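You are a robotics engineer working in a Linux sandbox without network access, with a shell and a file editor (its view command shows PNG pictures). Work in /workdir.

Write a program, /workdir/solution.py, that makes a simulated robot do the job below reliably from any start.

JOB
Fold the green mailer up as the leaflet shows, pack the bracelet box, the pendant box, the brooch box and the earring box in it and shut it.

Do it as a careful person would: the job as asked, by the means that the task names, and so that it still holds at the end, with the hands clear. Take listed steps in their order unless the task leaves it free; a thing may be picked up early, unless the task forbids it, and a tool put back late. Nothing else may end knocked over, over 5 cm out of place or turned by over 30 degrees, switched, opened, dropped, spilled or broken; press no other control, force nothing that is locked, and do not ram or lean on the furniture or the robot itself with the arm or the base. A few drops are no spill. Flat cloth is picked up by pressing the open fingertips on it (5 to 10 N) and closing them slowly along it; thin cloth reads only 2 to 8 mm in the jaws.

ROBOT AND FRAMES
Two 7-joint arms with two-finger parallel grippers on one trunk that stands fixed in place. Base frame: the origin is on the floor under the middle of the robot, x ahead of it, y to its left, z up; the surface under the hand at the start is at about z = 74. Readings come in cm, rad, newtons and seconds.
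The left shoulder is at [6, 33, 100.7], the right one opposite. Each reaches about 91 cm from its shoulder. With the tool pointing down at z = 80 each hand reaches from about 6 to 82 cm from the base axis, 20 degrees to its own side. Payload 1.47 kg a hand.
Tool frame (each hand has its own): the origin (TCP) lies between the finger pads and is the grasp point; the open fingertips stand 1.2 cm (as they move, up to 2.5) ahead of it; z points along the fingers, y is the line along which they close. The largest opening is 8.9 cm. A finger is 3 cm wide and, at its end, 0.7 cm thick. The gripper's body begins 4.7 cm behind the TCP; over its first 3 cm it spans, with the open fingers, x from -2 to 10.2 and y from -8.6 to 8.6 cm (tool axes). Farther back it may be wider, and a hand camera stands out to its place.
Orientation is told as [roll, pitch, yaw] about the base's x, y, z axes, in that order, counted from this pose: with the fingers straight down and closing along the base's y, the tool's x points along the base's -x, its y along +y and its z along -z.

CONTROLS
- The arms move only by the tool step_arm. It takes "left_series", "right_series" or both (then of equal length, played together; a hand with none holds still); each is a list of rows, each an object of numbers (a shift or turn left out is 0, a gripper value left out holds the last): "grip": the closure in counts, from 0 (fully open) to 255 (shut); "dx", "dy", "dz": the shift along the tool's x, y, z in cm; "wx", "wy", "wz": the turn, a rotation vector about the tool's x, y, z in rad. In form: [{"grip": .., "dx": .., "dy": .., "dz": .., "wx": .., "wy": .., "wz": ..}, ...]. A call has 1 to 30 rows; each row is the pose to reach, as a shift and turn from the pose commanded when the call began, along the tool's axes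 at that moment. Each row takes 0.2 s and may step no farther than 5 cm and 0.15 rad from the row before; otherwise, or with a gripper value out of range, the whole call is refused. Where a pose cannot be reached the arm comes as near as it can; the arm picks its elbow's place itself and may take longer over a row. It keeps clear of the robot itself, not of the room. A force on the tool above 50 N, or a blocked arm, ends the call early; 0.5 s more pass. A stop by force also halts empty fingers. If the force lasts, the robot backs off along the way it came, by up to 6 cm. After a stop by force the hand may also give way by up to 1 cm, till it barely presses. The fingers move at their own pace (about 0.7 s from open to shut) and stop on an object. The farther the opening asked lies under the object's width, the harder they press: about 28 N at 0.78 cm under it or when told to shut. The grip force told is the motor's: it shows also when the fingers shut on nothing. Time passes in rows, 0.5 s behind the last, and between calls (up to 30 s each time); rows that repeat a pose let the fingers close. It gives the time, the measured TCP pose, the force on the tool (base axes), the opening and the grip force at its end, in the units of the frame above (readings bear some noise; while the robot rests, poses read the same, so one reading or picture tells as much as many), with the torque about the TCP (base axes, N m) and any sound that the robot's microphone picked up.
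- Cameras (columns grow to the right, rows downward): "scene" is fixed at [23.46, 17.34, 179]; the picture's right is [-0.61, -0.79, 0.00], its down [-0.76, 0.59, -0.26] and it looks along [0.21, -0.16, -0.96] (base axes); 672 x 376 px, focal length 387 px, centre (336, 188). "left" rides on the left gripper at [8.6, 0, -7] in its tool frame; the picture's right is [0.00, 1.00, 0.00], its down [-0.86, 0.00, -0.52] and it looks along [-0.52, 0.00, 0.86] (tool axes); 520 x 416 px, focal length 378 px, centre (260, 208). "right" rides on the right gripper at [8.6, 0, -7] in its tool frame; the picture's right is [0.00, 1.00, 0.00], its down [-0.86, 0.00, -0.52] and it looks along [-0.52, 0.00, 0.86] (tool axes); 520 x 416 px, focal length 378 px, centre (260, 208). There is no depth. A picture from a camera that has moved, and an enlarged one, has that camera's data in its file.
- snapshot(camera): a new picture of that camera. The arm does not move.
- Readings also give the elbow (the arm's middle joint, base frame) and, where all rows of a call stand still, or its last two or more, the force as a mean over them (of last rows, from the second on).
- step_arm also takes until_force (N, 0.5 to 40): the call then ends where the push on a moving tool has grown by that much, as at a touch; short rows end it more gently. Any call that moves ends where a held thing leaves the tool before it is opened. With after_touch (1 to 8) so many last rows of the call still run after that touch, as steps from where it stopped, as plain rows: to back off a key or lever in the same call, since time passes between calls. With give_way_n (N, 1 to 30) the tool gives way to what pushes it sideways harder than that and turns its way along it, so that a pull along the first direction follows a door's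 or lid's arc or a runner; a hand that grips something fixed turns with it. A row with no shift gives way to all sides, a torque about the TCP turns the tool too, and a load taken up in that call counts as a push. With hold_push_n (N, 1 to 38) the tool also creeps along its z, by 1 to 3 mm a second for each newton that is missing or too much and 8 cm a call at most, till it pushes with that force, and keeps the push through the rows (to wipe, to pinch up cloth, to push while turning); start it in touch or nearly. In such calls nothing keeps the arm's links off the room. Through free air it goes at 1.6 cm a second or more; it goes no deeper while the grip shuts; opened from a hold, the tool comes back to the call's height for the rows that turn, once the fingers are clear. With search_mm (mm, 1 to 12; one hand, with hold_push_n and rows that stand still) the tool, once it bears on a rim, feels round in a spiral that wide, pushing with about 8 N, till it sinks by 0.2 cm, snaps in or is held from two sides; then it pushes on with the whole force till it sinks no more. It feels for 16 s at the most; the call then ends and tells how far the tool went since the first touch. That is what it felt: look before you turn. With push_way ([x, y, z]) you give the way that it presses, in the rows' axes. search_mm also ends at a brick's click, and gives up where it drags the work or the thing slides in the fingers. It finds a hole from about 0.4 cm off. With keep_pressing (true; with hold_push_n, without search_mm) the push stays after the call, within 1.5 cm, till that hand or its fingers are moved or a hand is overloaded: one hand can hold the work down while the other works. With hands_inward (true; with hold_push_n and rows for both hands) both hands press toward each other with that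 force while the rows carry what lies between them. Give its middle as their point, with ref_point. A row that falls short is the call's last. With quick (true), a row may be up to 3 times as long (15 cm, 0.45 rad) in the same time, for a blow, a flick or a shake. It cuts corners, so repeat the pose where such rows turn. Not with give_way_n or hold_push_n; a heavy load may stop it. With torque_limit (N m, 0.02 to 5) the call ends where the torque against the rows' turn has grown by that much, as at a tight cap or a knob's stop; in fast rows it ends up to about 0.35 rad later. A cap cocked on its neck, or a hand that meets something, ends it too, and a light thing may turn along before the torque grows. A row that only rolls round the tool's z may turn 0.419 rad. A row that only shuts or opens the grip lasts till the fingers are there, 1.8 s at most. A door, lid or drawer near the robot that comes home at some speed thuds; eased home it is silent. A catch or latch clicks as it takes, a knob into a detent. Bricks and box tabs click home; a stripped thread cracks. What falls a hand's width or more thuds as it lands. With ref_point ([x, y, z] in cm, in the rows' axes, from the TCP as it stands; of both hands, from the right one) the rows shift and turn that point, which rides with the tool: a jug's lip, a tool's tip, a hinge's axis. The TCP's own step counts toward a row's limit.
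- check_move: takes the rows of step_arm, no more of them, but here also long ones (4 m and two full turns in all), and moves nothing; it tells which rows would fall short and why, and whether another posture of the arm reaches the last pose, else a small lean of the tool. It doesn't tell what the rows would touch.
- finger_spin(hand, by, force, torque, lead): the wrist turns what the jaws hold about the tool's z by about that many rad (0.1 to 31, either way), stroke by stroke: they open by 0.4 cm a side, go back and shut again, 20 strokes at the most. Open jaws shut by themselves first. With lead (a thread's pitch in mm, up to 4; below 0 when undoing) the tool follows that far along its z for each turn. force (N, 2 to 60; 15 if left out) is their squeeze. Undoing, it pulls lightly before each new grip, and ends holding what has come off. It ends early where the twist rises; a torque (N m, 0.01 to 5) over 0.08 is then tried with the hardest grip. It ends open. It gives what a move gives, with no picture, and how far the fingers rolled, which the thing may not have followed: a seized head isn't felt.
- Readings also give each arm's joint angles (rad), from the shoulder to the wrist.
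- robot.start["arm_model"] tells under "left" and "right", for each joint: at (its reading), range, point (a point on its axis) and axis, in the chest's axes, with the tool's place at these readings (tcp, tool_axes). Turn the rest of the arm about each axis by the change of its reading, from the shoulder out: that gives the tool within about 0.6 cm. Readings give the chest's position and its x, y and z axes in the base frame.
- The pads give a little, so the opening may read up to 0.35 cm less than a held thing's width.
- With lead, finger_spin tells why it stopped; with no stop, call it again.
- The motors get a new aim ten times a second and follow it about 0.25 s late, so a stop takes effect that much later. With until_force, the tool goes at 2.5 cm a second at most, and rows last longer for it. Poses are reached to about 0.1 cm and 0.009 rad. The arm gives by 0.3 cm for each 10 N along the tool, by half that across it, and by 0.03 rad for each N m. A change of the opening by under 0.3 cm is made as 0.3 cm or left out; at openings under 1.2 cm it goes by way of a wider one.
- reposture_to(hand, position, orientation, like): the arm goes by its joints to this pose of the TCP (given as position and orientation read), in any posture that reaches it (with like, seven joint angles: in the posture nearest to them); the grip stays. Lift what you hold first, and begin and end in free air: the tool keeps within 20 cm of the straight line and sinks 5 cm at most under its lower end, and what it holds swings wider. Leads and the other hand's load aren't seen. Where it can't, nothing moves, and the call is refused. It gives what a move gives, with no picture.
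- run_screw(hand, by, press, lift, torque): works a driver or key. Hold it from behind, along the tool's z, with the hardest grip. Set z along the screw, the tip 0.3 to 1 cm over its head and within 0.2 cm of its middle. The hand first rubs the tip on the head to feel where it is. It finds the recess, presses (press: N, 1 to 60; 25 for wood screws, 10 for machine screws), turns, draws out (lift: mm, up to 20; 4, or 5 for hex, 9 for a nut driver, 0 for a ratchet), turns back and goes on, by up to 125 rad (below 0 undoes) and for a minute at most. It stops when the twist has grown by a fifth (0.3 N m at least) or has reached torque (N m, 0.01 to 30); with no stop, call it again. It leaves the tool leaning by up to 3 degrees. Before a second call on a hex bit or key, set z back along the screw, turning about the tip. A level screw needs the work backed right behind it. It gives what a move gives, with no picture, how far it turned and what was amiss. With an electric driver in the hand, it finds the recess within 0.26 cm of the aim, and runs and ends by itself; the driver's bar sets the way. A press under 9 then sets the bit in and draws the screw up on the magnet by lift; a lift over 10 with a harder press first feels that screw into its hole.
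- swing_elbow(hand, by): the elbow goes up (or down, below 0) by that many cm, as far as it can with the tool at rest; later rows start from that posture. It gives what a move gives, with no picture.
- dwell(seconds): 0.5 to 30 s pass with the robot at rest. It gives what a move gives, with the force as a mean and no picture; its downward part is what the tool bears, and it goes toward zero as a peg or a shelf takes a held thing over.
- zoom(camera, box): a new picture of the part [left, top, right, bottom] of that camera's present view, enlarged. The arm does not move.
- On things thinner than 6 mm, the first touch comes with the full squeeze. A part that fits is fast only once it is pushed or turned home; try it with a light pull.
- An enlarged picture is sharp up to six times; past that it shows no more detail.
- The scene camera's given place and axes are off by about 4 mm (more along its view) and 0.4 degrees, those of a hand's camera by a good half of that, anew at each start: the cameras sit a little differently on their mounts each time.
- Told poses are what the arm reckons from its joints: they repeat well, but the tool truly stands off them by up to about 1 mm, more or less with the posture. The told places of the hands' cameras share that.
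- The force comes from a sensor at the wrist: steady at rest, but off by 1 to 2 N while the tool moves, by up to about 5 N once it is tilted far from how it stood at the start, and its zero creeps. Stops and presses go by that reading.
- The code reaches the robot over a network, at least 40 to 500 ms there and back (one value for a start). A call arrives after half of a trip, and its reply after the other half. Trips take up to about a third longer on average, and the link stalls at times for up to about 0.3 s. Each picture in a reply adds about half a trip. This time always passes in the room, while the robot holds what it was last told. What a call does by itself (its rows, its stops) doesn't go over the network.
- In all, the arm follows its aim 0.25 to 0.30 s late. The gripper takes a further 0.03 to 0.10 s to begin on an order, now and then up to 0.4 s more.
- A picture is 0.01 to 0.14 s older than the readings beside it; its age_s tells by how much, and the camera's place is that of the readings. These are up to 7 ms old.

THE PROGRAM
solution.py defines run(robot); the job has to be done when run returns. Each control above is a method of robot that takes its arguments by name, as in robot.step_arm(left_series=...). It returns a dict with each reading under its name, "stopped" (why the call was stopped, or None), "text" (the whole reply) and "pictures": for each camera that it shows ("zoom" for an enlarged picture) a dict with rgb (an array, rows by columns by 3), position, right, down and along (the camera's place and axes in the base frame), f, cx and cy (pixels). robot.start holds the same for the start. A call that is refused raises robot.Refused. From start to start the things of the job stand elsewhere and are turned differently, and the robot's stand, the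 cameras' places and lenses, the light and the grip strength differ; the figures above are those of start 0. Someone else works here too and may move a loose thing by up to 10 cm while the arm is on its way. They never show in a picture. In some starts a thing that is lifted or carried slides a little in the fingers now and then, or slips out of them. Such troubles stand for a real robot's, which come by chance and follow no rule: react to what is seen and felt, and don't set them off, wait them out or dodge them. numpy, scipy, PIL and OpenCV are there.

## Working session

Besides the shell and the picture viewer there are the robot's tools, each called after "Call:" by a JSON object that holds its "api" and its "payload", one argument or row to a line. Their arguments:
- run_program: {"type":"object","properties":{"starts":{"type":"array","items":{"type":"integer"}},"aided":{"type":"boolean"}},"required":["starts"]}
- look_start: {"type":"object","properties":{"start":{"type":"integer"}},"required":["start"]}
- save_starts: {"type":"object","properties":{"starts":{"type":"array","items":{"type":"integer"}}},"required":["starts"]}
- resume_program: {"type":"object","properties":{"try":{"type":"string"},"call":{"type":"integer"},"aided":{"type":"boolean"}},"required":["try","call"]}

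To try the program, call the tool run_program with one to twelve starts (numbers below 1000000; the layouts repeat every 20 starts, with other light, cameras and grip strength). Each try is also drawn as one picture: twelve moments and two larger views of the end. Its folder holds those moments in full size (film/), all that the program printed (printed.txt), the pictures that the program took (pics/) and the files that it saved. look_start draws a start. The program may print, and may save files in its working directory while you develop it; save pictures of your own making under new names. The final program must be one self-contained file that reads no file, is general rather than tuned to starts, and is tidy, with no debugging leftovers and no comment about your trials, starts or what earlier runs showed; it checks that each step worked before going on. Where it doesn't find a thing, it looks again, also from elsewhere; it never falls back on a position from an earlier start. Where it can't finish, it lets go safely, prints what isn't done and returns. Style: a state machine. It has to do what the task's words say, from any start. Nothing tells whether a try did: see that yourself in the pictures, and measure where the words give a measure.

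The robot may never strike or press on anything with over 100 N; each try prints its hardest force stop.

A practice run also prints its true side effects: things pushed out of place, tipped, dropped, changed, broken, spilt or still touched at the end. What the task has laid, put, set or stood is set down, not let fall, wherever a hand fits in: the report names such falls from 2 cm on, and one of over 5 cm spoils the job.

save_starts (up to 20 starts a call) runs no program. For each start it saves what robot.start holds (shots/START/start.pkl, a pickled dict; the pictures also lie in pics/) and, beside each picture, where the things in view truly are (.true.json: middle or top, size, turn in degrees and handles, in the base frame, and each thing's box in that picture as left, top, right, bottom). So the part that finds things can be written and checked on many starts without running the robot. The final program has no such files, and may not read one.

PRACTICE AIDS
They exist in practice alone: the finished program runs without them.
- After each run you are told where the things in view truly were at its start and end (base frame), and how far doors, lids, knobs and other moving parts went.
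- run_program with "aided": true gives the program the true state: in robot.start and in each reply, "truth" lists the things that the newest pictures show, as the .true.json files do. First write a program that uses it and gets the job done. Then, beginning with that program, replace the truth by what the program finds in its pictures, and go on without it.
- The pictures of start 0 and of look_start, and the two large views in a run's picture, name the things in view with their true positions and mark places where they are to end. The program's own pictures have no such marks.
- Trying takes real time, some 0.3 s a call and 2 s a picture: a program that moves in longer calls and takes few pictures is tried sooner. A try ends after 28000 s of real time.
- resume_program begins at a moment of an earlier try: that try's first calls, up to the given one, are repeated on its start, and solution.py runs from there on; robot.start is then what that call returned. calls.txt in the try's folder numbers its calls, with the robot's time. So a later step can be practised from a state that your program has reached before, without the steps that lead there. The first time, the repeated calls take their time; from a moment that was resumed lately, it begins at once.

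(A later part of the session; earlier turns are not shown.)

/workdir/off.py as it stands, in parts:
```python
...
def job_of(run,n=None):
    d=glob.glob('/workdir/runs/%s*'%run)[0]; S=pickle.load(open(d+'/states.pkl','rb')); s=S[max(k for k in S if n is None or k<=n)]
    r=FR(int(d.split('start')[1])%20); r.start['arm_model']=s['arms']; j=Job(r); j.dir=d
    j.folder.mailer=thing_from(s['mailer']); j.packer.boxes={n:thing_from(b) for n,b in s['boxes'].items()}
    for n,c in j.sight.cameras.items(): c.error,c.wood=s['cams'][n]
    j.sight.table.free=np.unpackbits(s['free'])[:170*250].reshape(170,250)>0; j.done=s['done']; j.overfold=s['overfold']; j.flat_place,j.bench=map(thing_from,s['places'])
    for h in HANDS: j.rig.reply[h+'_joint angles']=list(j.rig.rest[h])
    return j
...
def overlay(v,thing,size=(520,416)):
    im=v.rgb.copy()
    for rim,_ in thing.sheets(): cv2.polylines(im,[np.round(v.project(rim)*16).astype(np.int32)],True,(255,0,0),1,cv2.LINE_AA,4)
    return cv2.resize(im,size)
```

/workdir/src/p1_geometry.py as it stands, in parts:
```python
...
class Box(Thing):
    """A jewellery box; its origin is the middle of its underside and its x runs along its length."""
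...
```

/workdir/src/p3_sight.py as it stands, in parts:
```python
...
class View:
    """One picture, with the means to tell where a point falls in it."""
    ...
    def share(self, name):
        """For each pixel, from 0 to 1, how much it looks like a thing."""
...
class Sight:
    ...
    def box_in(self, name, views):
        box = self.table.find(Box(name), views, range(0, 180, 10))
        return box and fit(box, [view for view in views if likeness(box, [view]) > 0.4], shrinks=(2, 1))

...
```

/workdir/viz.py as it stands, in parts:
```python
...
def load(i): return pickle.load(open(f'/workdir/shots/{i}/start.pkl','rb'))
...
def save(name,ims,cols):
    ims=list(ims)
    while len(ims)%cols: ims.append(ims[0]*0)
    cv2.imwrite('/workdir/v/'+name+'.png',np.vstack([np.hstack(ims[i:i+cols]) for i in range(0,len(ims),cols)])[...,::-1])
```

```bash
cd /workdir; cat src/p7_job.py src/dev.py; cat off.py lg.sh tr.sh sub.py
```

```text
# ----------------------------------------------------------------------------- the job

class State(enum.Enum):
    SURVEY = "find the mailer and the boxes"
    CLEAR = "clear the room for folding"
    BREAK_IN = "break in the long creases"
    BACK_WALL = "raise the back wall"
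    FRONT_WALL = "raise the front wall"
    EARS = "fold the ears in"
    LOOSEN = "raise the side flaps"
    LEFT_WALL = "roll the left wall down"
    RIGHT_WALL = "roll the right wall down"
    PACK = "pack the boxes"
    TUCK = "fold the tuck flap"
    WINGS = "fold the lid's wings"
    SHUT = "shut the lid"
    DONE = "done"


TURNS_ALLOWED = collections.defaultdict(lambda: 6, {State.CLEAR: 14, State.PACK: 16, State.EARS: 8, State.WINGS: 8})
LONG_WALLS = [("back",), ("front",)]


def flap(side):
    return tuple((part, side) for part in ("outer", "top", "inner"))


class Job:
    """The state machine. A state looks at what is there; it passes on if its work is done, else it acts and looks again."""

    def __init__(self, robot):
        self.robot, self.rig = robot, Rig(robot)
        self.sight = Sight(self.rig)
        self.folder, self.packer = Folder(self.rig, self.sight), Packer(self.rig, self.sight)
        self.turns, self.done = collections.Counter(), set()
        self.overfold = {"back": None, "front": None}
        self.flat_place = self.bench = None

    def run(self, state=State.SURVEY):
        settled = False
        while state is not State.DONE and self.turns[state] < TURNS_ALLOWED[state]:
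            self.turns[state] += 1
            try:
                if not settled:
                    self.let_go()
                settled = False
                state = getattr(self, state.name.lower())()
                settled = True
            except (Trouble, self.robot.Refused) as trouble:
                print(f"Trying to {state.value}: {trouble}.")
        if state is not State.DONE:
            for _ in range(3):
                with contextlib.suppress(Trouble, self.robot.Refused):
                    self.let_go()
            print("Not done:", "; ".join(s.value for s in list(State)[list(State).index(state):-1]) + ".")

    def let_go(self):
        """Frees both hands, the one that holds the mailer down last."""
        self.rig.planned = {}
        if self.packer.holder:
            self.packer.put_back(self.folder.mailer)
        for hand in sorted(HANDS, key=lambda hand: hand != self.rig.moved_last):
            self.rig.withdraw(hand)

    def look(self, groups):
        """Measures the mailer's place and some creases; gives the angles of all."""
        self.folder.mailer = self.sight.find_mailer(self.folder.mailer, groups)
        return self.folder.mailer.folds

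    def look_at_walls(self):
        """Ears that are folded in do not show against the card, so each is taken for that until it is seen."""
        self.assume(dict.fromkeys(EARS, 75.0))
        return self.look(LONG_WALLS + [(ear,) for ear in EARS])

    def assume(self, folds):
        """Notes the angles of creases that the cameras cannot measure."""
        self.folder.mailer = self.folder.mailer.folded(folds)

    def off_bench(self):
        mailer = self.folder.mailer
        return np.linalg.norm(mailer.origin - self.bench.origin) > 2.5 or abs(mailer.yaw) > 6

    def box(self, name):
        self.packer.boxes[name] = self.packer.boxes[name] or self.sight.find_box(name)
        return self.packer.boxes[name]

    def spots(self, box, kept_clear, near):
        """Some places on the table with room for a box and the fingers, the nearest to a point first."""
        table, radius = self.sight.table, np.linalg.norm(box.size) / 2
        others = table.under([other for other in self.packer.boxes.values() if other and other.name != box.name], 0)
        reach = np.minimum(*[np.linalg.norm(table.cells - arm.points[1, :2], axis=2) for arm in self.rig.arms.values()])
        fitting = (table.room(table.free & ~others) > radius + 2) & (table.room(~kept_clear) > radius + 0.5) & (reach < 68)
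        costs = np.linalg.norm(table.cells - near, axis=2) + 1.5 * np.abs(reach - np.clip(reach, 34, 56))
        spots = []
        for spot in table.cells[fitting][np.argsort(costs[fitting])]:
            if len(spots) < 5 and all(np.linalg.norm(spot - other) > 7 for other in spots):
                spots.append(spot)
        return spots

    def survey(self):
        self.folder.mailer, self.packer.boxes = self.sight.survey(1 + self.turns[State.SURVEY])
        near, far = self.sight.table.free_stretch(14)
        self.flat_place = Mailer(max(near + 9, min(max(44, near + 13), far - 31)), 0, 0)
        self.bench = Mailer(max(44, near + 8), 0, 0)
        return State.CLEAR

    def folding_room(self):
        """The cells that the flat mailer and the low parts of the hands will sweep."""
        table, blank = self.sight.table, self.folder.mailer
        sweep = [a.towards(b, t) for a, b in ((blank, self.flat_place), (self.flat_place, self.bench)) for t in span(0, 1, 0.1)]
        fields = [place.world([(x, y, 0) for x, y in mirrored([(near, half), (far, half)])]) for place, near, far, half in
                  ((blank, -16, 0, 7), (self.flat_place, -18, 0, 7), (self.bench, -14, 14, 28))]
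        return table.under(sweep, 1.0) | table.cover(fields)

    def clear(self):
        self.look([])
        room = self.folding_room()
        for box in [self.box(name) for name in BOX_SIZES]:
            if (self.sight.table.under([box], 0) & room).any():
                self.packer.shift_box(box, self.spots(box, room, box.origin[:2]), self.folder.mailer)
                return State.CLEAR
        return State.BREAK_IN

    def break_in(self):
        folds = self.look(LONG_WALLS)
        if folds["back"] > 15 and folds["front"] > 12:
            return State.BACK_WALL
        self.folder.break_back_crease(self.flat_place)
        return State.BREAK_IN

    def next_overfold(self, wall):
        """How far to fold a long wall over: by as much more as it stands short of upright. None if it will do."""
        angle, last = self.look_at_walls()[wall], self.overfold[wall]
        if angle > 79.5:
            return None
        self.overfold[wall] = 150.5 if last is None or angle < 60 else min(162.0, last + (83 - angle) / 2)
        return self.overfold[wall]

    def back_wall(self):
        angle = self.next_overfold("back")
        if angle is None:
            return State.FRONT_WALL
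        self.folder.raise_back_wall(angle)
        return State.BACK_WALL

    def front_wall(self):
        angle = self.next_overfold("front")
        if angle is None:
            return State.EARS
        self.folder.raise_front_wall(angle)
        return State.FRONT_WALL

    def ears(self):
        folds = self.look_at_walls()
        if self.off_bench():
            self.folder.slide_to(self.bench)
            return State.EARS
        for side in (1, -1):
            if ("ears", side) not in self.done or min(folds["front ear", side], folds["back ear", side]) < 15:
                self.folder.fold_ears(side)
                self.done.add(("ears", side))
                return State.EARS
        self.assume(dict.fromkeys(EARS, 75.0))
        return State.LOOSEN

    def loosen(self):
        if self.look([*LONG_WALLS, flap(-1)[:1], flap(-1)[1:]])["outer", -1] > 15:
            return State.LEFT_WALL
        if self.off_bench():
            self.folder.slide_to(self.bench)
        else:
            self.folder.loosen_flap(-1)
        return State.LOOSEN

    def side_wall(self, side, place):
        """True if the wall of one side is locked; else it is worked on."""
        folds = self.look([*LONG_WALLS, flap(side), flap(side)[:1], flap(side)[1:], flap(-side)[:1]])
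        if ("clicked", side) in self.done and folds["outer", side] > 80:
            self.assume(dict.fromkeys([*flap(side), ("front ear", side), ("back ear", side)], 90.0))
            return True
        if self.folder.fold_side(side, place):
            self.done.add(("clicked", side))
            self.assume(dict.fromkeys(flap(side), 90.0))
        return False

    def left_wall(self):
        return State.RIGHT_WALL if self.side_wall(1, self.bench.shifted(0, -12)) else State.LEFT_WALL

    def right_wall(self):
        return State.PACK if self.side_wall(-1, self.bench) else State.RIGHT_WALL

    def pack(self):
        self.look([("lid",)])
        mailer = self.folder.mailer
        self.done |= self.sight.packed_boxes(mailer)
        name = next((name for name in SLOTS if name not in self.done), None)
        if name is None:
            return State.TUCK
        if self.off_bench():
            self.folder.slide_to(self.bench)
        elif not self.packer.pack_box(self.box(name), mailer):
            box = self.box(name)
            near = mailer.world((-2, math.copysign(24, box.origin[1]), 0))[:2]
            self.packer.shift_box(box, self.spots(box, self.sight.table.under([mailer, box], 4), near), mailer)
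        return State.PACK

    def tuck(self):
        if self.look([("lid",), ("tuck",)])["tuck"] > 45:
            return State.WINGS
        if self.off_bench():
            self.folder.slide_to(self.bench)
        else:
            self.folder.break_tuck(-1)
        return State.TUCK

    def wings(self):
        folds = self.look([("lid",), ("tuck",), (("wing", 1),), (("wing", -1),)])
        side = next((side for side in (-1, 1) if folds["wing", side] < 80), None)
        if side is None:
            return State.SHUT
        self.folder.fold_wing(side)
        return State.WINGS

    def shut(self):
        folds = self.look([("lid",), ("tuck",)])
        if folds["lid"] > 86:
            return State.DONE
        self.folder.shut_lid(1)
        self.assume({"lid": 90.0, "tuck": 90.0, ("wing", 1): 90.0, ("wing", -1): 90.0})
        return State.SHUT


def run(robot):
    Job(robot).run()


np.set_printoptions(precision=2, suppress=True, linewidth=200)
import pickle, time, traceback, base64, zlib
LOG=open('log.txt','w'); TX=open('texts.txt','w'); TR=open('trace.txt','w')
def log(*a): print(*a,file=LOG,flush=True); print(*a,file=TR,flush=True)
def trace(*a): print(*a,file=TR,flush=True)
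TRUTH={}; FRESH=set(); JOB=[]; NCALL=[0]; RESUME=None; STOP_AT=None; PICS=[]
def note(r):
    new={t['name']:t for t in r.get('truth',[]) or []}
    TRUTH.update(new)
    if 'green mailer' not in new: return
    FRESH.clear(); FRESH.update(new)
    ax=rot_z(new['green mailer']['yaw']+90); c=np.array(new['green mailer']['centre'])
    flat=c[2]<74.35
    def put(k,v):
        if tname(k) not in new and flat: TRUTH[tname(k)]={'now':v}; FRESH.add(tname(k))
    def up(k,end):
        a=np.array(new[tname(k)]['axis'])@ax*k[1]*end; return math.degrees(math.atan2(a[2],end*a[0]))
    for s in (1,-1):
        for w,end in (('front',-1),('back',1)):
            if tname((w+' ear',s)) in new: put(w,up((w+' ear',s),end))
        if tname(('top',s)) in new:
            p=(np.array(new[tname(('top',s))]['pivot'])-c)@ax; put(('outer',s),math.degrees(math.atan2(p[2],s*p[1]-9.83)))
    for s in (1,-1):
        if tname(('wing',s)) in new and tname('back') in TRUTH: put('lid',wrap(up(('wing',s),1)-TRUTH[tname('back')]['now']))
NAMES={'front':'front wall','back':'back wall','lid':'lid','tuck':'tuck flap','front ear':'front ear','back ear':'back ear','outer':'outer wall','top':'wall top','inner':'inner wall','wing':'lid wing'}
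def tname(k): return 'green mailer '+(NAMES[k] if isinstance(k,str) else HAND[k[1]]+' '+NAMES[k[0]])
def tfolds(): return {k:TRUTH[tname(k)]['now'] for k in PANELS if k!='base' and tname(k) in TRUTH}
def short(k): return k[:2] if isinstance(k,str) else HAND[k[1]][0].upper()+''.join(w[0] for w in k[0].split())
def ang(least=1.5): return ' '.join('%s%s%.1f'%(short(k),'=' if tname(k) in FRESH else '~',v) for k,v in tfolds().items() if abs(v)>least)
def tmailer():
    t=TRUTH['green mailer']; return Mailer(t['centre'][0],t['centre'][1],wrap(t['yaw']+90)).folded(tfolds())

class Proxy:
    def __init__(s,r):
        s.r=r; s.Refused=r.Refused; s.start=r.start
        if not r.start.get('arm_model'): s.start=dict(r.start); s.start['arm_model']=RESUME['arms']
    def __getattr__(s,name):
        def f(**a):
            NCALL[0]+=1; old={n:t['centre'] for n,t in TRUTH.items() if n in (*BOX_SIZES,'green mailer')}
            r=getattr(s.r,name)(**a); note(r); print('#',NCALL[0],name,r['text'],file=TX,flush=True)
            if name=='snapshot':
                PICS.append(dict(n=NCALL[0],cam=a['camera'],pic={k:np.array(v) for k,v in dict(r['pictures'][a['camera']]).items()},reply={k:v for k,v in JOB[0].rig.reply.items() if k.startswith(('left_','right_'))})); del PICS[:-9]
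                return r
            j=JOB[0]; j.rig.reply=r; m=j.folder.mailer or Mailer(0,0,0)
            for h in HANDS:
                if h+'_series' in a or a.get('hand')==h:
                    p=j.rig.pose(h); t=TRUTH.get('green mailer')
                    trace('   #%d'%NCALL[0],name[:4],h[0],len(a.get(h+'_series',[])),m.local(p.point(pad_edge(p.grip,0))),'F',np.round(j.rig.force(h)@m.axes,1),'w%.2f'%j.rig.width(h),
                          *['%s=%g'%(k[:5],v) for k,v in a.items() if k in('hold_push_n','until_force')],*(['|',m.local(t['centre']),'%.0f'%wrap(t['yaw']+90-m.yaw),ang()] if t else []))
            for l in r['text'].split('\n'):
                if 'out of reach' in l: log('   SHORT #%d'%NCALL[0],l[40:160])
                if l.startswith('heard'): log('   #%d'%NCALL[0],l)
            if r.get('stopped') and not ('until_force' in a and 'limit' not in r['stopped']): (trace if 'left the tool' in r['stopped'] and not j.packer.holder else log)('   STOP #%d'%NCALL[0],r['stopped'][:90])
            for n,c in old.items():
                d=np.linalg.norm(np.array(TRUTH[n]['centre'])-c)
                if d>1.5: trace('   MOVED #%d'%NCALL[0],n,c,TRUTH[n]['centre'])
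            return r
        return f
def thing_state(t): return t and (t.name,*t.origin,t.yaw,dict(t.folds))
def thing_from(s): return s and (Mailer(s[1],s[2],s[4]).folded(s[5]) if s[0]=='mailer' else Box(s[0],s[1:4],s[4]))
def job_state(j,name):
    return dict(state=name,n=NCALL[0],arms=j.robot.start['arm_model'],mailer=thing_state(j.folder.mailer),boxes={n:thing_state(b) for n,b in j.packer.boxes.items()},
        cams={n:(c.error,c.wood) for n,c in j.sight.cameras.items()},free=np.packbits(j.sight.table.free),done=set(j.done),overfold=dict(j.overfold),places=[thing_state(j.flat_place),thing_state(j.bench)])
def restore(j,s):
    NCALL[0]=s['n']; j.folder.mailer=thing_from(s['mailer']); j.packer.boxes={n:thing_from(b) for n,b in s['boxes'].items()}
    for n,c in j.sight.cameras.items(): c.error,c.wood=s['cams'][n]
    j.sight.table.free=np.unpackbits(s['free'])[:170*250].reshape(170,250)>0; j.done=s['done']; j.overfold=s['overfold']; j.flat_place,j.bench=map(thing_from,s['places'])
STATES={}
class Halt(Exception): pass
def wrap_state(name):
    f=getattr(Job,name)
    def g(j):
        STATES[NCALL[0]]=job_state(j,name); pickle.dump(STATES,open('states.pkl','wb'))
        if STOP_AT==name: raise Halt()
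        log('%s #%d t%.0f'%(name.upper(),NCALL[0],j.rig.reply['time_s']))
        try: return f(j)
        except Exception as e:
            log('  !!',repr(e)[:150],'#%d'%NCALL[0]); pickle.dump(PICS,open('pics_%d.pkl'%NCALL[0],'wb'))
            if not isinstance(e,Trouble): log(traceback.format_exc()[-700:])
            raise
    setattr(Job,name,g)
for _s in list(State)[:-1]: wrap_state(_s.name.lower())
def after(cls,name,show):
    f=getattr(cls,name)
    def g(*a,**k):
        r=f(*a,**k); show(r,*a); return r
    setattr(cls,name,g)
def show_mailer(m,sight,guess=None,groups=()):
    t=TRUTH.get('green mailer'); T=tfolds()
    log('   seen',np.round(vec(*m.origin[:2],m.yaw),1),*(['err',np.round(vec(*(m.origin[:2]-t['centre'][:2]),wrap(m.yaw-t['yaw']-90)),1)] if t else []),
        *['%s %.0f%s'%(short(k),m.folds[k],'(%.0f)'%T[k] if tname(k) in FRESH else '') for k in dict.fromkeys(itertools.chain(*groups))])
    trace('   truth',ang())
    if KEEP: pickle.dump(PICS[-3:],open('look_%d.pkl'%NCALL[0],'wb'))
KEEP=False
after(Sight,'find_mailer',show_mailer); after(Sight,'survey',lambda r,s,n: (show_mailer(r[0],s),log('   stretch',s.table.free_stretch(14))))
def show_box(b,s,name,views):
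    t=TRUTH.get(name); trace('   box',name,len(views),b and np.round(vec(*b.origin[:2],b.yaw),1),*(['err',np.round(vec(*(b.origin[:2]-t['centre'][:2]),wrap(b.yaw-t['yaw'],90)),1)] if t and b else []))
after(Sight,'box_in',show_box)
after(Packer,'slide_in_hand',lambda r,*a: trace('   slide',r))
def show_put(r,p,box,*a):
    t=TRUTH.get(box.name); m=JOB[0].folder.mailer
    log('   put',box.name,r,np.round(box.origin[:2]),*([m.local(t['centre']),'%.0f'%wrap(t['yaw']-m.yaw,90)] if t else []))
after(Packer,'pack_box',show_put); after(Packer,'shift_box',show_put)
_choose=Rig.choose
def choose(rig,options,paths_of):
    marks=[]; plan=rig.plan
    def p(paths): r=plan(paths); marks.append(round(r[0],1)); return r
    rig.plan=p
    try: r=_choose(rig,options,paths_of); return r
    finally:
        del rig.plan
        if marks: (log if max(marks)<0.1 else trace)('   marks',*marks)
Rig.choose=choose
def run(robot):
    note(robot.start); t0=time.time(); j=Job(Proxy(robot)); JOB.append(j)
    try:
        if RESUME: restore(j,RESUME); j.run(State[RESUME['state'].upper()])
        else: j.run()
    except Halt: pass
    log('END #%d t%.0f real %.0f cpu %.0f'%(NCALL[0],j.rig.reply['time_s'],time.time()-t0,time.process_time()),ang())
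exec(open('/workdir/viz.py').read())
import glob
exec(''.join(open(f).read() for f in sorted(glob.glob('/workdir/src/p[2-7]_*.py'))))
np.set_printoptions(precision=2, suppress=True, linewidth=200)
class FR:
    Refused=KeyError
    def __init__(s,i): s.start=load(i)
def rig_of(i): return Rig(FR(i))
def hh(a,b): return min(hand_gap(a,hand_points(b)),hand_gap(b,hand_points(a)))
def thing_from(s): return s and (Mailer(s[1],s[2],s[4]).folded(s[5]) if s[0]=='mailer' else Box(s[0],s[1:4],s[4]))
def job_of(run,n=None):
    d=glob.glob('/workdir/runs/%s*'%run)[0]; S=pickle.load(open(d+'/states.pkl','rb')); s=S[max(k for k in S if n is None or k<=n)]
    r=FR(int(d.split('start')[1])%20); r.start['arm_model']=s['arms']; j=Job(r); j.dir=d
    j.folder.mailer=thing_from(s['mailer']); j.packer.boxes={n:thing_from(b) for n,b in s['boxes'].items()}
    for n,c in j.sight.cameras.items(): c.error,c.wood=s['cams'][n]
    j.sight.table.free=np.unpackbits(s['free'])[:170*250].reshape(170,250)>0; j.done=s['done']; j.overfold=s['overfold']; j.flat_place,j.bench=map(thing_from,s['places'])
    for h in HANDS: j.rig.reply[h+'_joint angles']=list(j.rig.rest[h])
    return j
def views_from_file(j,name):
    V=[]; keep=j.rig.reply
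    for d in pickle.load(open(j.dir+'/'+name,'rb')):
        j.rig.reply=d['reply']; v=View(j.sight.cameras[d['cam']],d['pic'],j.rig); v.rgb=d['pic']['rgb']; v.n=d['n']; V.append(v)
    j.rig.reply=keep
    return V
def overlay(v,thing,size=(520,416)):
    im=v.rgb.copy()
    for rim,_ in thing.sheets(): cv2.polylines(im,[np.round(v.project(rim)*16).astype(np.int32)],True,(255,0,0),1,cv2.LINE_AA,4)
    return cv2.resize(im,size)
#!/bin/bash
# ./lg.sh [run prefix] : compact logs
cd /workdir; p=${1:-$(ls runs|tail -1|cut -c1-3)}
for d in runs/$p*; do echo "== $d"; sed 's/np.float64//g; s/  */ /g; s/\[ /[/g; s/ \]/]/g; s/\. / /g; s/\.\]/]/g' $d/log.txt | awk '/^[A-Z]/{printf "\n"} {printf "%s",$0}'; echo; done
#!/bin/bash
# ./tr.sh run from to [hide regex]
cd /workdir; awk -v a=$2 -v b=$3 'match($0,/#[0-9]+/){n=substr($0,RSTART+1,RLENGTH-1)+0} n>=a&&n<=b' runs/$1*/trace.txt | sed 's/ [A-Za-z]*~[-0-9.]*//g; s/  */ /g; s/\[ /[/g; s/ \]/]/g; s/\. / /g; s/\.\]/]/g; s/ step / /' | if [ -n "$4" ]; then sed -E "s/ ($4)=[-0-9.]*//g"; else cat; fi
def sub(f,*pairs):
    import glob
    f=glob.glob('/workdir/src/%s*.py'%f)[0]; s=open(f).read()
    for a,b in pairs:
        assert a in s,a
        s=s.replace(a,b)
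    open(f,'w').write(s)
def between(f,a,b,new):
    import glob
    f=glob.glob('/workdir/src/%s*.py'%f)[0]; s=open(f).read(); i=s.index(a); k=s.index(b,i+1) if b else len(s)
    open(f,'w').write(s[:i]+new+s[k:])
```

```bash
cd /workdir; cat viz.py; ls runs/063*/ | head -30; ./lg.sh 063; ./tr.sh 063 303 330 '[A-Za-z]*'
```

```text
import numpy as np, cv2, json, pickle
exec(open('/workdir/src/p1_geometry.py').read())
def cam(eye,at,f=700,w=520,h=416):
    eye=np.array(eye,float);a=unit(np.array(at,float)-eye);r=unit(np.cross(a,UP));d=np.cross(a,r)
    return dict(position=eye,along=a,right=r,down=d,f=f,cx=w/2,cy=h/2,rgb=np.full((h,w,3),235,np.uint8))
def proj(pic,P):
    d=np.asarray(P,float)-np.array(pic['position']); z=d@np.array(pic['along'])
    return np.stack([pic['cx']+pic['f']*(d@np.array(pic['right']))/z, pic['cy']+pic['f']*(d@np.array(pic['down']))/z],-1),z
FACES=[[0,1,3,2],[4,5,7,6],[0,1,5,4],[2,3,7,6],[0,2,6,4],[1,3,7,5]]
CORN=np.array([[x,y,z] for x in(-1,1) for y in(-1,1) for z in(-1,1)],float)
def polys(m,poses):
    out=[]
    if m is not None:
        for n,p in PANELS.items(): out.append((m.world(m.on(n,[(x,y,0) for x,y in p[3]])),(70,150,80)))
    for k,pose in enumerate(poses):
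        s=HandShape.at(pose.grip)
        for c,a,h in zip(s.centres,s.axes,s.halves):
            P=pose.p+(c+(CORN*h)@a.T)@pose.axes.T
            for f in FACES: out.append((P[f],(200,120,120) if k==0 else (120,140,220)))
    return out
def render(pic,m,poses,text=''):
    im=pic['rgb'].copy();h,w=im.shape[:2];zb=np.full((h,w),1e9)
    v,u=np.mgrid[:h,:w];rays=pic['along']+((u-pic['cx'])/pic['f'])[...,None]*pic['right']+((v-pic['cy'])/pic['f'])[...,None]*pic['down']
    for P,col in polys(m,poses):
        uv,z=proj(pic,P)
        if z.min()<1: continue
        n=unit(np.cross(P[1]-P[0],P[-1]-P[0]));mk=np.zeros((h,w),np.uint8);q=np.round(uv).astype(np.int32)
        cv2.fillPoly(mk,[q],1);cv2.polylines(mk,[q],True,2);i=np.nonzero(mk)
        t=((P[0]-pic['position'])@n)/(rays[i]@n+1e-9);t=np.clip(t,z.min(),z.max());ok=t<zb[i]+.02;j=(i[0][ok],i[1][ok]);zb[j]=t[ok]
        sh=.6+.4*abs(n@unit(vec(.3,.5,.8)));im[j]=(np.array(col)*sh*np.where(mk[j]==2,.55,1)[:,None]).astype(np.uint8)
    cv2.putText(im,text,(4,14),0,.45,(0,0,0));return im
def arms_of(start):
    return {h:ArmModel(start['arm_model'][h],np.array(start['chest position']),start['chest axes']) for h in HANDS}
def load(i): return pickle.load(open(f'/workdir/shots/{i}/start.pkl','rb'))
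def truth(i):
    T={}
    for c in ['scene','left','right']:
        for t in json.load(open(f'/workdir/shots/{i}/pics/000_{c}.true.json'))['things']: T[t['name']]=t
    return T
def true_mailer(i):
    t=truth(i)['green mailer'];return Mailer(t['centre'][0],t['centre'][1],wrap(t['yaw']+90))
def save(name,ims,cols):
    ims=list(ims)
    while len(ims)%cols: ims.append(ims[0]*0)
    cv2.imwrite('/workdir/v/'+name+'.png',np.vstack([np.hstack(ims[i:i+cols]) for i in range(0,len(ims),cols)])[...,::-1])
calls.txt
film
film.png
log.txt
look_105.pkl
look_133.pkl
look_136.pkl
look_162.pkl
look_165.pkl
look_188.pkl
look_211.pkl
look_214.pkl
look_237.pkl
look_240.pkl
look_271.pkl
look_274.pkl
look_303.pkl
look_306.pkl
pics
pics_345.pkl
pics_364.pkl
pics_383.pkl
pics_402.pkl
pics_421.pkl
pics_440.pkl
pics_459.pkl
pics_478.pkl
pics_497.pkl
pics_516.pkl
pics_535.pkl
== runs/063_start13

BACK_WALL #102 t173 seen [44.3 -0.3 0.1] err [0.1 0 0.1] ba 28(29) fr 35(36) Lfe 1(-0) Lbe -0(-1) Rfe 0(-0) Rbe 1(0)
BACK_WALL #130 t222 seen [44.2 -0.3 0] err [0 0 0] ba 87(87) fr 35(36) Lfe 0 Lbe -16(-16) Rfe -0(-0) Rbe -16(-16)
FRONT_WALL #133 t222 seen [44.2 -0.3 0] err [0 0 0] ba 87(87) fr 35(36) Lfe 0 Lbe -16(-16) Rfe -0(-0) Rbe -16(-16)
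FRONT_WALL #159 t270 seen [44.6 -0.2 0.9] err [0 0.1 -0.1] ba 87(87) fr 85(84) Lfe -13(-14) Lbe -16 Rfe -13(-14) Rbe -16(-16)
EARS #162 t270 seen [44.6 -0.2 0.9] err [0 0.1 -0.1] ba 87(87) fr 85(84) Lfe -13(-14) Lbe -16 Rfe -13(-14) Rbe -16(-16)
EARS #185 t322 seen [44.7 -0.2 0.8] err [0 0.1 -0.2] ba 81(81) fr 81(80) Lfe 74(76) Lbe 69(71) Rfe -14(-14) Rbe -17
EARS #208 t373 seen [44.8 -0.3 1.2] err [0 0 0.2] ba 80(80) fr 80(79) Lfe 73(76) Lbe 68 Rfe 75(78) Rbe 72(72)
LOOSEN #211 t373 seen [44.8 -0.2 1.2] err [0 0.1 0.2] ba 80(80) fr 80(79) Ro -0(1) Rt -2(-0) Ri 2(0)
LOOSEN #234 t419 seen [45 -0.1 1.2] err [0.1 0.1 0.2] ba 79(80) fr 79(78) Ro 39(40) Rt 1(1) Ri 3(1)
LEFT_WALL #237 t419 seen [44.9 -0.1 1.3] err [0 0.1 0.3] ba 79(80) fr 79(78) Lo 1(1) Lt 0(-0) Li 1(0) Ro 39(40) #261 heard: click, click
LEFT_WALL #268 t499 seen [44.1 -12.4 0.4] err [0.1 -0.1 -0.6] ba 91(91) fr 91(91) Lo 88 Lt 90 Li 90 Ro 28(29)
RIGHT_WALL #271 t499 seen [44.1 -12.4 0.4] err [0.1 -0.1 -0.6] ba 91(91) fr 91(91) Ro 28(29) Rt 3(1) Ri 1(1) Lo 88 #293 heard: click, click
RIGHT_WALL #300 t564 seen [44.1 -0 -0.2] err [0 0.1 -0.2] ba 90 fr 90(91) Ro 88(90) Rt 90(88) Ri 90 Lo 88(90)
PACK #303 t564 seen [44.1 -0.1 -0.2] err [0 0 -0.2] li 2(1) marks -inf put pendant box True [78 -26] [2.36 -0.11 1.1] -1
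PACK #326 t604 !! Trouble('the mailer does not look as it should') #345
PACK #345 t643 !! Trouble('the mailer does not look as it should') #364
PACK #364 t683 !! Trouble('the mailer does not look as it should') #383
PACK #383 t722 !! Trouble('the mailer does not look as it should') #402
PACK #402 t761 !! Trouble('the mailer does not look as it should') #421
PACK #421 t801 !! Trouble('the mailer does not look as it should') #440
PACK #440 t840 !! Trouble('the mailer does not look as it should') #459
PACK #459 t880 !! Trouble('the mailer does not look as it should') #478
PACK #478 t919 !! Trouble('the mailer does not look as it should') #497
PACK #497 t958 !! Trouble('the mailer does not look as it should') #516
PACK #516 t997 !! Trouble('the mailer does not look as it should') #535
PACK #535 t1036 !! Trouble('the mailer does not look as it should') #554
PACK #554 t1075 !! Trouble('the mailer does not look as it should') #573
PACK #573 t1114 !! Trouble('the mailer does not look as it should') #592
PACK #592 t1152 !! Trouble('the mailer does not look as it should') #611
END #611 t1192 real 1068 cpu 56 fr~90.6 ba~90.6 Lfe~89.5 Lbe~89.5 Lo=89.6 Lt=84.2 Li=95.0 Rfe~89.5 Rbe~89.5 Ro=89.5 Rt=88.1 Ri=91.2
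PACK #303 t564
 seen [44.1 -0.1 -0.2] err [0 0 -0.2] li 2(1)
 truth
 marks -inf
 marks 1.2
 #309 repo r 0 [17.74 -25.47 25.9] F [-1.2 0.2 0.3] w8.90 | [-0.04 -0.01 0.1] 0
 #310 r 6 [17.74 -25.62 14.04] F [-1.1 -0.2 0.3] w8.90 | [-0.04 -0.01 0.1] 0
 #311 r 6 [31.28 -23.73 8.98] F [-0.9 -0.1 -0.2] w8.90 | [-0.04 -0.01 0.1] 0
 box pendant box 1 [77.5 -26.1 50.1] err [0.3 -0.2 1.1]
 #313 r 4 [32.59 -25.28 3.97] F [-0.6 0.1 0.3] w8.58 | [-0.04 -0.01 0.1] 0
 #314 r 5 [33.28 -25.83 1.64] F [-1.7 -0.5 1.7] w8.58 | [-0.04 -0.01 0.1] 0
 #315 r 1 [33.45 -26.02 0.86] F [-1.4 -0.1 0.7] w6.02 | [-0.04 -0.01 0.1] 0
 #316 r 21 [-1.27 -24.35 9.34] F [-1.2 -0.2 0.3] w6.02 | [-0.04 -0.01 0.1] 0
 MOVED #316 pendant box [77.2, -26.0, 74.9] [42.5, -24.3, 83.3]
 #317 r 3 [-1.19 -24.01 9.33] F [-1.2 -0.4 0.2] w6.02 | [-0.04 -0.01 0.1] 0
 slide [0.16 -0 0]
 #321 r 10 [2.63 -0.06 9.29] F [-1.4 -0.5 -0.1] w6.02 | [-0.04 -0.01 0.1] 0
 MOVED #321 pendant box [42.5, -24.1, 83.3] [46.4, -0.1, 83.3]
 #322 r 18 [2.69 -0.12 1.17] F [-1.6 -0.6 0.7] w6.02 | [-0.04 0.09 0.1] 0
 MOVED #322 pendant box [46.4, -0.1, 83.3] [46.5, -0.2, 75.2]
 #323 r 1 [2.63 -0.11 1.3] F [-1.2 -0.2 -0.2] w6.69 | [-0.04 0.09 0.1] 0
 #324 r 5 [2.65 -0.12 8.29] F [-1.1 -0.5 0.4] w6.69 | [-0.04 0.09 0.1] 0
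 #325 r 6 [2.43 -0.1 25.95] F [-1.2 -0.5 -0.1] w8.90 | [-0.04 0.09 0.1] 0
 #326 repo r 0 [-2.06 -28.89 27.79] F [-1.2 -0.4 0.2] w8.90 | [-0.04 0.09 0.1] 0
 put pendant box True [78 -26] [2.36 -0.11 1.1] -1
PACK #326 t604
 #330 repo l 0 [5.79 24.08 32.71] F [-0.3 1 -0.4] w8.90 | [-0.04 0.09 0.1] 0
```

```bash
cd /workdir; ls runs/063*/pics | awk 'NR>30 && NR<60' | tr '\n' ' '; sed -n '205,225p' runs/063*/calls.txt | cut -c1-100; python3 - <<'E'
import json
print(json.load(open('/workdir/shots/13/pics/000_scene.true.json'))['things'][:8])
E
```

```text
190_left.json 190_left.png 191_right.json 191_right.png 192_scene.json 192_scene.png 193_left.json 193_left.png 194_right.json 194_right.png 197_scene.json 197_scene.png 198_left.json 198_left.png 217_scene.json 217_scene.png 218_left.json 218_left.png 219_right.json 219_right.png 222_scene.json 222_scene.png 223_right.json 223_right.png 242_scene.json 242_scene.png 243_left.json 243_left.png 244_right.json 205 363.0 s reposture_to
206 364.2 s step_arm
207 367.0 s step_arm
208 372.6 s reposture_to
209 372.7 s snapshot
210 372.8 s snapshot
211 372.9 s snapshot
212 374.5 s snapshot
213 374.6 s snapshot
214 374.7 s snapshot
215 381.9 s reposture_to
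216 383.9 s step_arm
217 383.9 s snapshot
218 384.0 s snapshot
219 387.2 s step_arm
220 388.0 s step_arm
221 390.8 s reposture_to
222 393.3 s step_arm
223 394.6 s step_arm
224 395.8 s step_arm
225 397.2 s step_arm
[{'name': 'green mailer', 'centre': [43.3, -3.0, 74.1], 'size': [19.6, 11.3, 0.3], 'yaw': -85.0, 'tilt': 0, 'foot_top_z': [74.0, 74.3], 'box': [295, 190, 395, 282]}, {'name': 'bracelet box', 'centre': [55.6, 29.5, 74.8], 'size': [11.0, 4.0, 1.7], 'yaw': 41.0, 'tilt': 0, 'foot_top_z': [74.0, 75.7], 'box': [265, 83, 284, 129]}, {'name': 'green mailer inside', 'top': [43.7, -3.0, 74.3], 'size': [15.2, 8.6], 'yaw': -85.0}, {'name': 'pendant box', 'centre': [77.2, -25.9, 74.8], 'size': [6.2, 4.4, 1.7], 'yaw': 49.0, 'tilt': 0, 'foot_top_z': [74.0, 75.7], 'box': [504, 173, 531, 203]}, {'name': 'brooch box', 'centre': [50.8, -37.5, 74.8], 'size': [5.2, 4.2, 1.7], 'yaw': -171.0, 'tilt': 0, 'foot_top_z': [74.0, 75.7], 'box': [485, 300, 503, 317]}, {'name': 'earring box', 'centre': [34.5, 28.8, 74.8], 'size': [4.4, 4.4, 1.7], 'yaw': -2.0, 'tilt': 0, 'foot_top_z': [74.0, 75.7], 'box': [201, 159, 228, 186]}, {'name': 'green mailer left inner wall', 'centre': [41.5, 16.2, 74.1], 'handles': [[41.3, 18.3, 74.1]], 'moves': 'turns', 'axis': [1.0, 0.09, 0.0], 'pivot': [41.8, 13.3, 74.1], 'now': 0.0, 'shut_open': [90.0, 0.0], 'box': [253, 162, 300, 212]}, {'name': 'green mailer left wall top', 'centre': [41.8, 13.0, 74.1], 'moves': 'turns', 'axis': [1.0, 0.09, 0.0], 'pivot': [41.8, 12.7, 74.1], 'now': 0.0, 'shut_open': [90.0, 0.0], 'box': [272, 175, 302, 214]}]
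```

```bash
cd /workdir; cat > t15.py <<'E'
exec(open('/workdir/off.py').read())
j=job_of('063',326)
d=j.dir+'/pics/'
import os
print([f for f in sorted(os.listdir(d)) if f.endswith('png') and 300<=int(f[:3])<=330])
ims=[]
for f,b in (('312_right',Box('pendant box',(77.2,-25.9,74),49)),):
    pic=json.load(open(d+f+'.json')); print(pic.keys())
E
python3 t15.py
```

```text
['305_scene.png', '306_left.png', '307_right.png', '308_scene.png', '309_left.png', '310_right.png', '313_scene.png', '314_right.png']Traceback (most recent call last):
  File "/workdir/t15.py", line 8, in <module>
    pic=json.load(open(d+f+'.json')); print(pic.keys())
                  ~~~~^^^^^^^^^^^^^
FileNotFoundError: [Errno 2] No such file or directory: '/workdir/runs/063_start13/pics/312_right.json'
```

```bash
cd /workdir; ls runs/063*/pics | grep png | head -70 | tr '\n' ' '; cat runs/063*/pics/314_right.json; grep -n snapshot runs/063*/calls.txt | sed -n '50,75p' | awk '{printf "%s ",$1}'
```

```text
126_right.png 127_scene.png 128_left.png 129_right.png 132_scene.png 133_left.png 158_scene.png 159_left.png 160_right.png 161_scene.png 162_left.png 163_right.png 166_scene.png 167_right.png 189_scene.png 190_left.png 191_right.png 192_scene.png 193_left.png 194_right.png 197_scene.png 198_left.png 217_scene.png 218_left.png 219_right.png 222_scene.png 223_right.png 242_scene.png 243_left.png 244_right.png 245_scene.png 246_left.png 247_right.png 250_scene.png 251_right.png 269_scene.png 270_left.png 271_right.png 272_scene.png 273_left.png 274_right.png 277_scene.png 278_left.png 305_scene.png 306_left.png 307_right.png 308_scene.png 309_left.png 310_right.png 313_scene.png 314_right.png 338_scene.png 339_left.png 340_right.png 341_scene.png 342_left.png 343_right.png 344_left.png 345_right.png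 349_right.png 355_right.png 356_scene.png 357_left.png 364_scene.png 365_left.png 366_right.png 368_left.png 372_right.png 376_left.png 381_right.png {"position": [41.97, -37.61, 109.97], "right": [-1.0, 0.001, -0.0017], "down": [-0.0002, 0.8553, 0.518], "along": [0.002, 0.518, -0.8553], "f": 378.5, "cx": 260.0, "cy": 208.0, "age_s": 0.04}163:163 164:164 165:165 168:168 169:169 186:186 187:187 188:188 191:191 192:192 209:209 210:210 211:211 212:212 213:213 214:214 217:217 218:218 235:235 236:236 237:237 238:238 239:239 240:240 243:243 244:244 
```

```bash
cd /workdir; cat > t15.py <<'E'
exec(open('/workdir/off.py').read())
j=job_of('063',326)
def pic_of(j,f):
    d=j.dir+'/pics/'; pic=json.load(open(d+f+'.json')); pic['rgb']=cv2.imread(d+f+'.png')[...,::-1].copy(); return pic
def view_of(j,f):
    pic=pic_of(j,f); hand=f.split('_')[1]
    class R: arms={}
    v=View(j.sight.cameras[hand],pic,R); v.rgb=pic['rgb']; return v
if __name__=='__main__':
    print({n:c.error for n,c in j.sight.cameras.items()})
    v=view_of(j,'349_right'); b=Box('pendant box',(77.2,-25.95,74),49)
    f=j.sight.box_in('pendant box',[v]); print(f.origin,f.yaw)
    sh=(v.share('pendant box')*255).astype(np.uint8)
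    v2=view_of(j,'355_right'); v3=view_of(j,'366_right')
    save('a',[overlay(v,b),np.dstack([sh]*3),v2.rgb,v3.rgb],2)
E
python3 t15.py
```

```text
{'scene': array([ 0.11,  0.06, -0.09, -0.  ,  0.  , -0.  ]), 'left': array([ 0.02,  0.06, -0.4 , -0.  ,  0.  ,  0.  ]), 'right': array([ 0.05,  0.15, -0.12, -0.  ,  0.  , -0.  ])}
[ 77.49 -26.06  74.  ] 50.144864099291034
```

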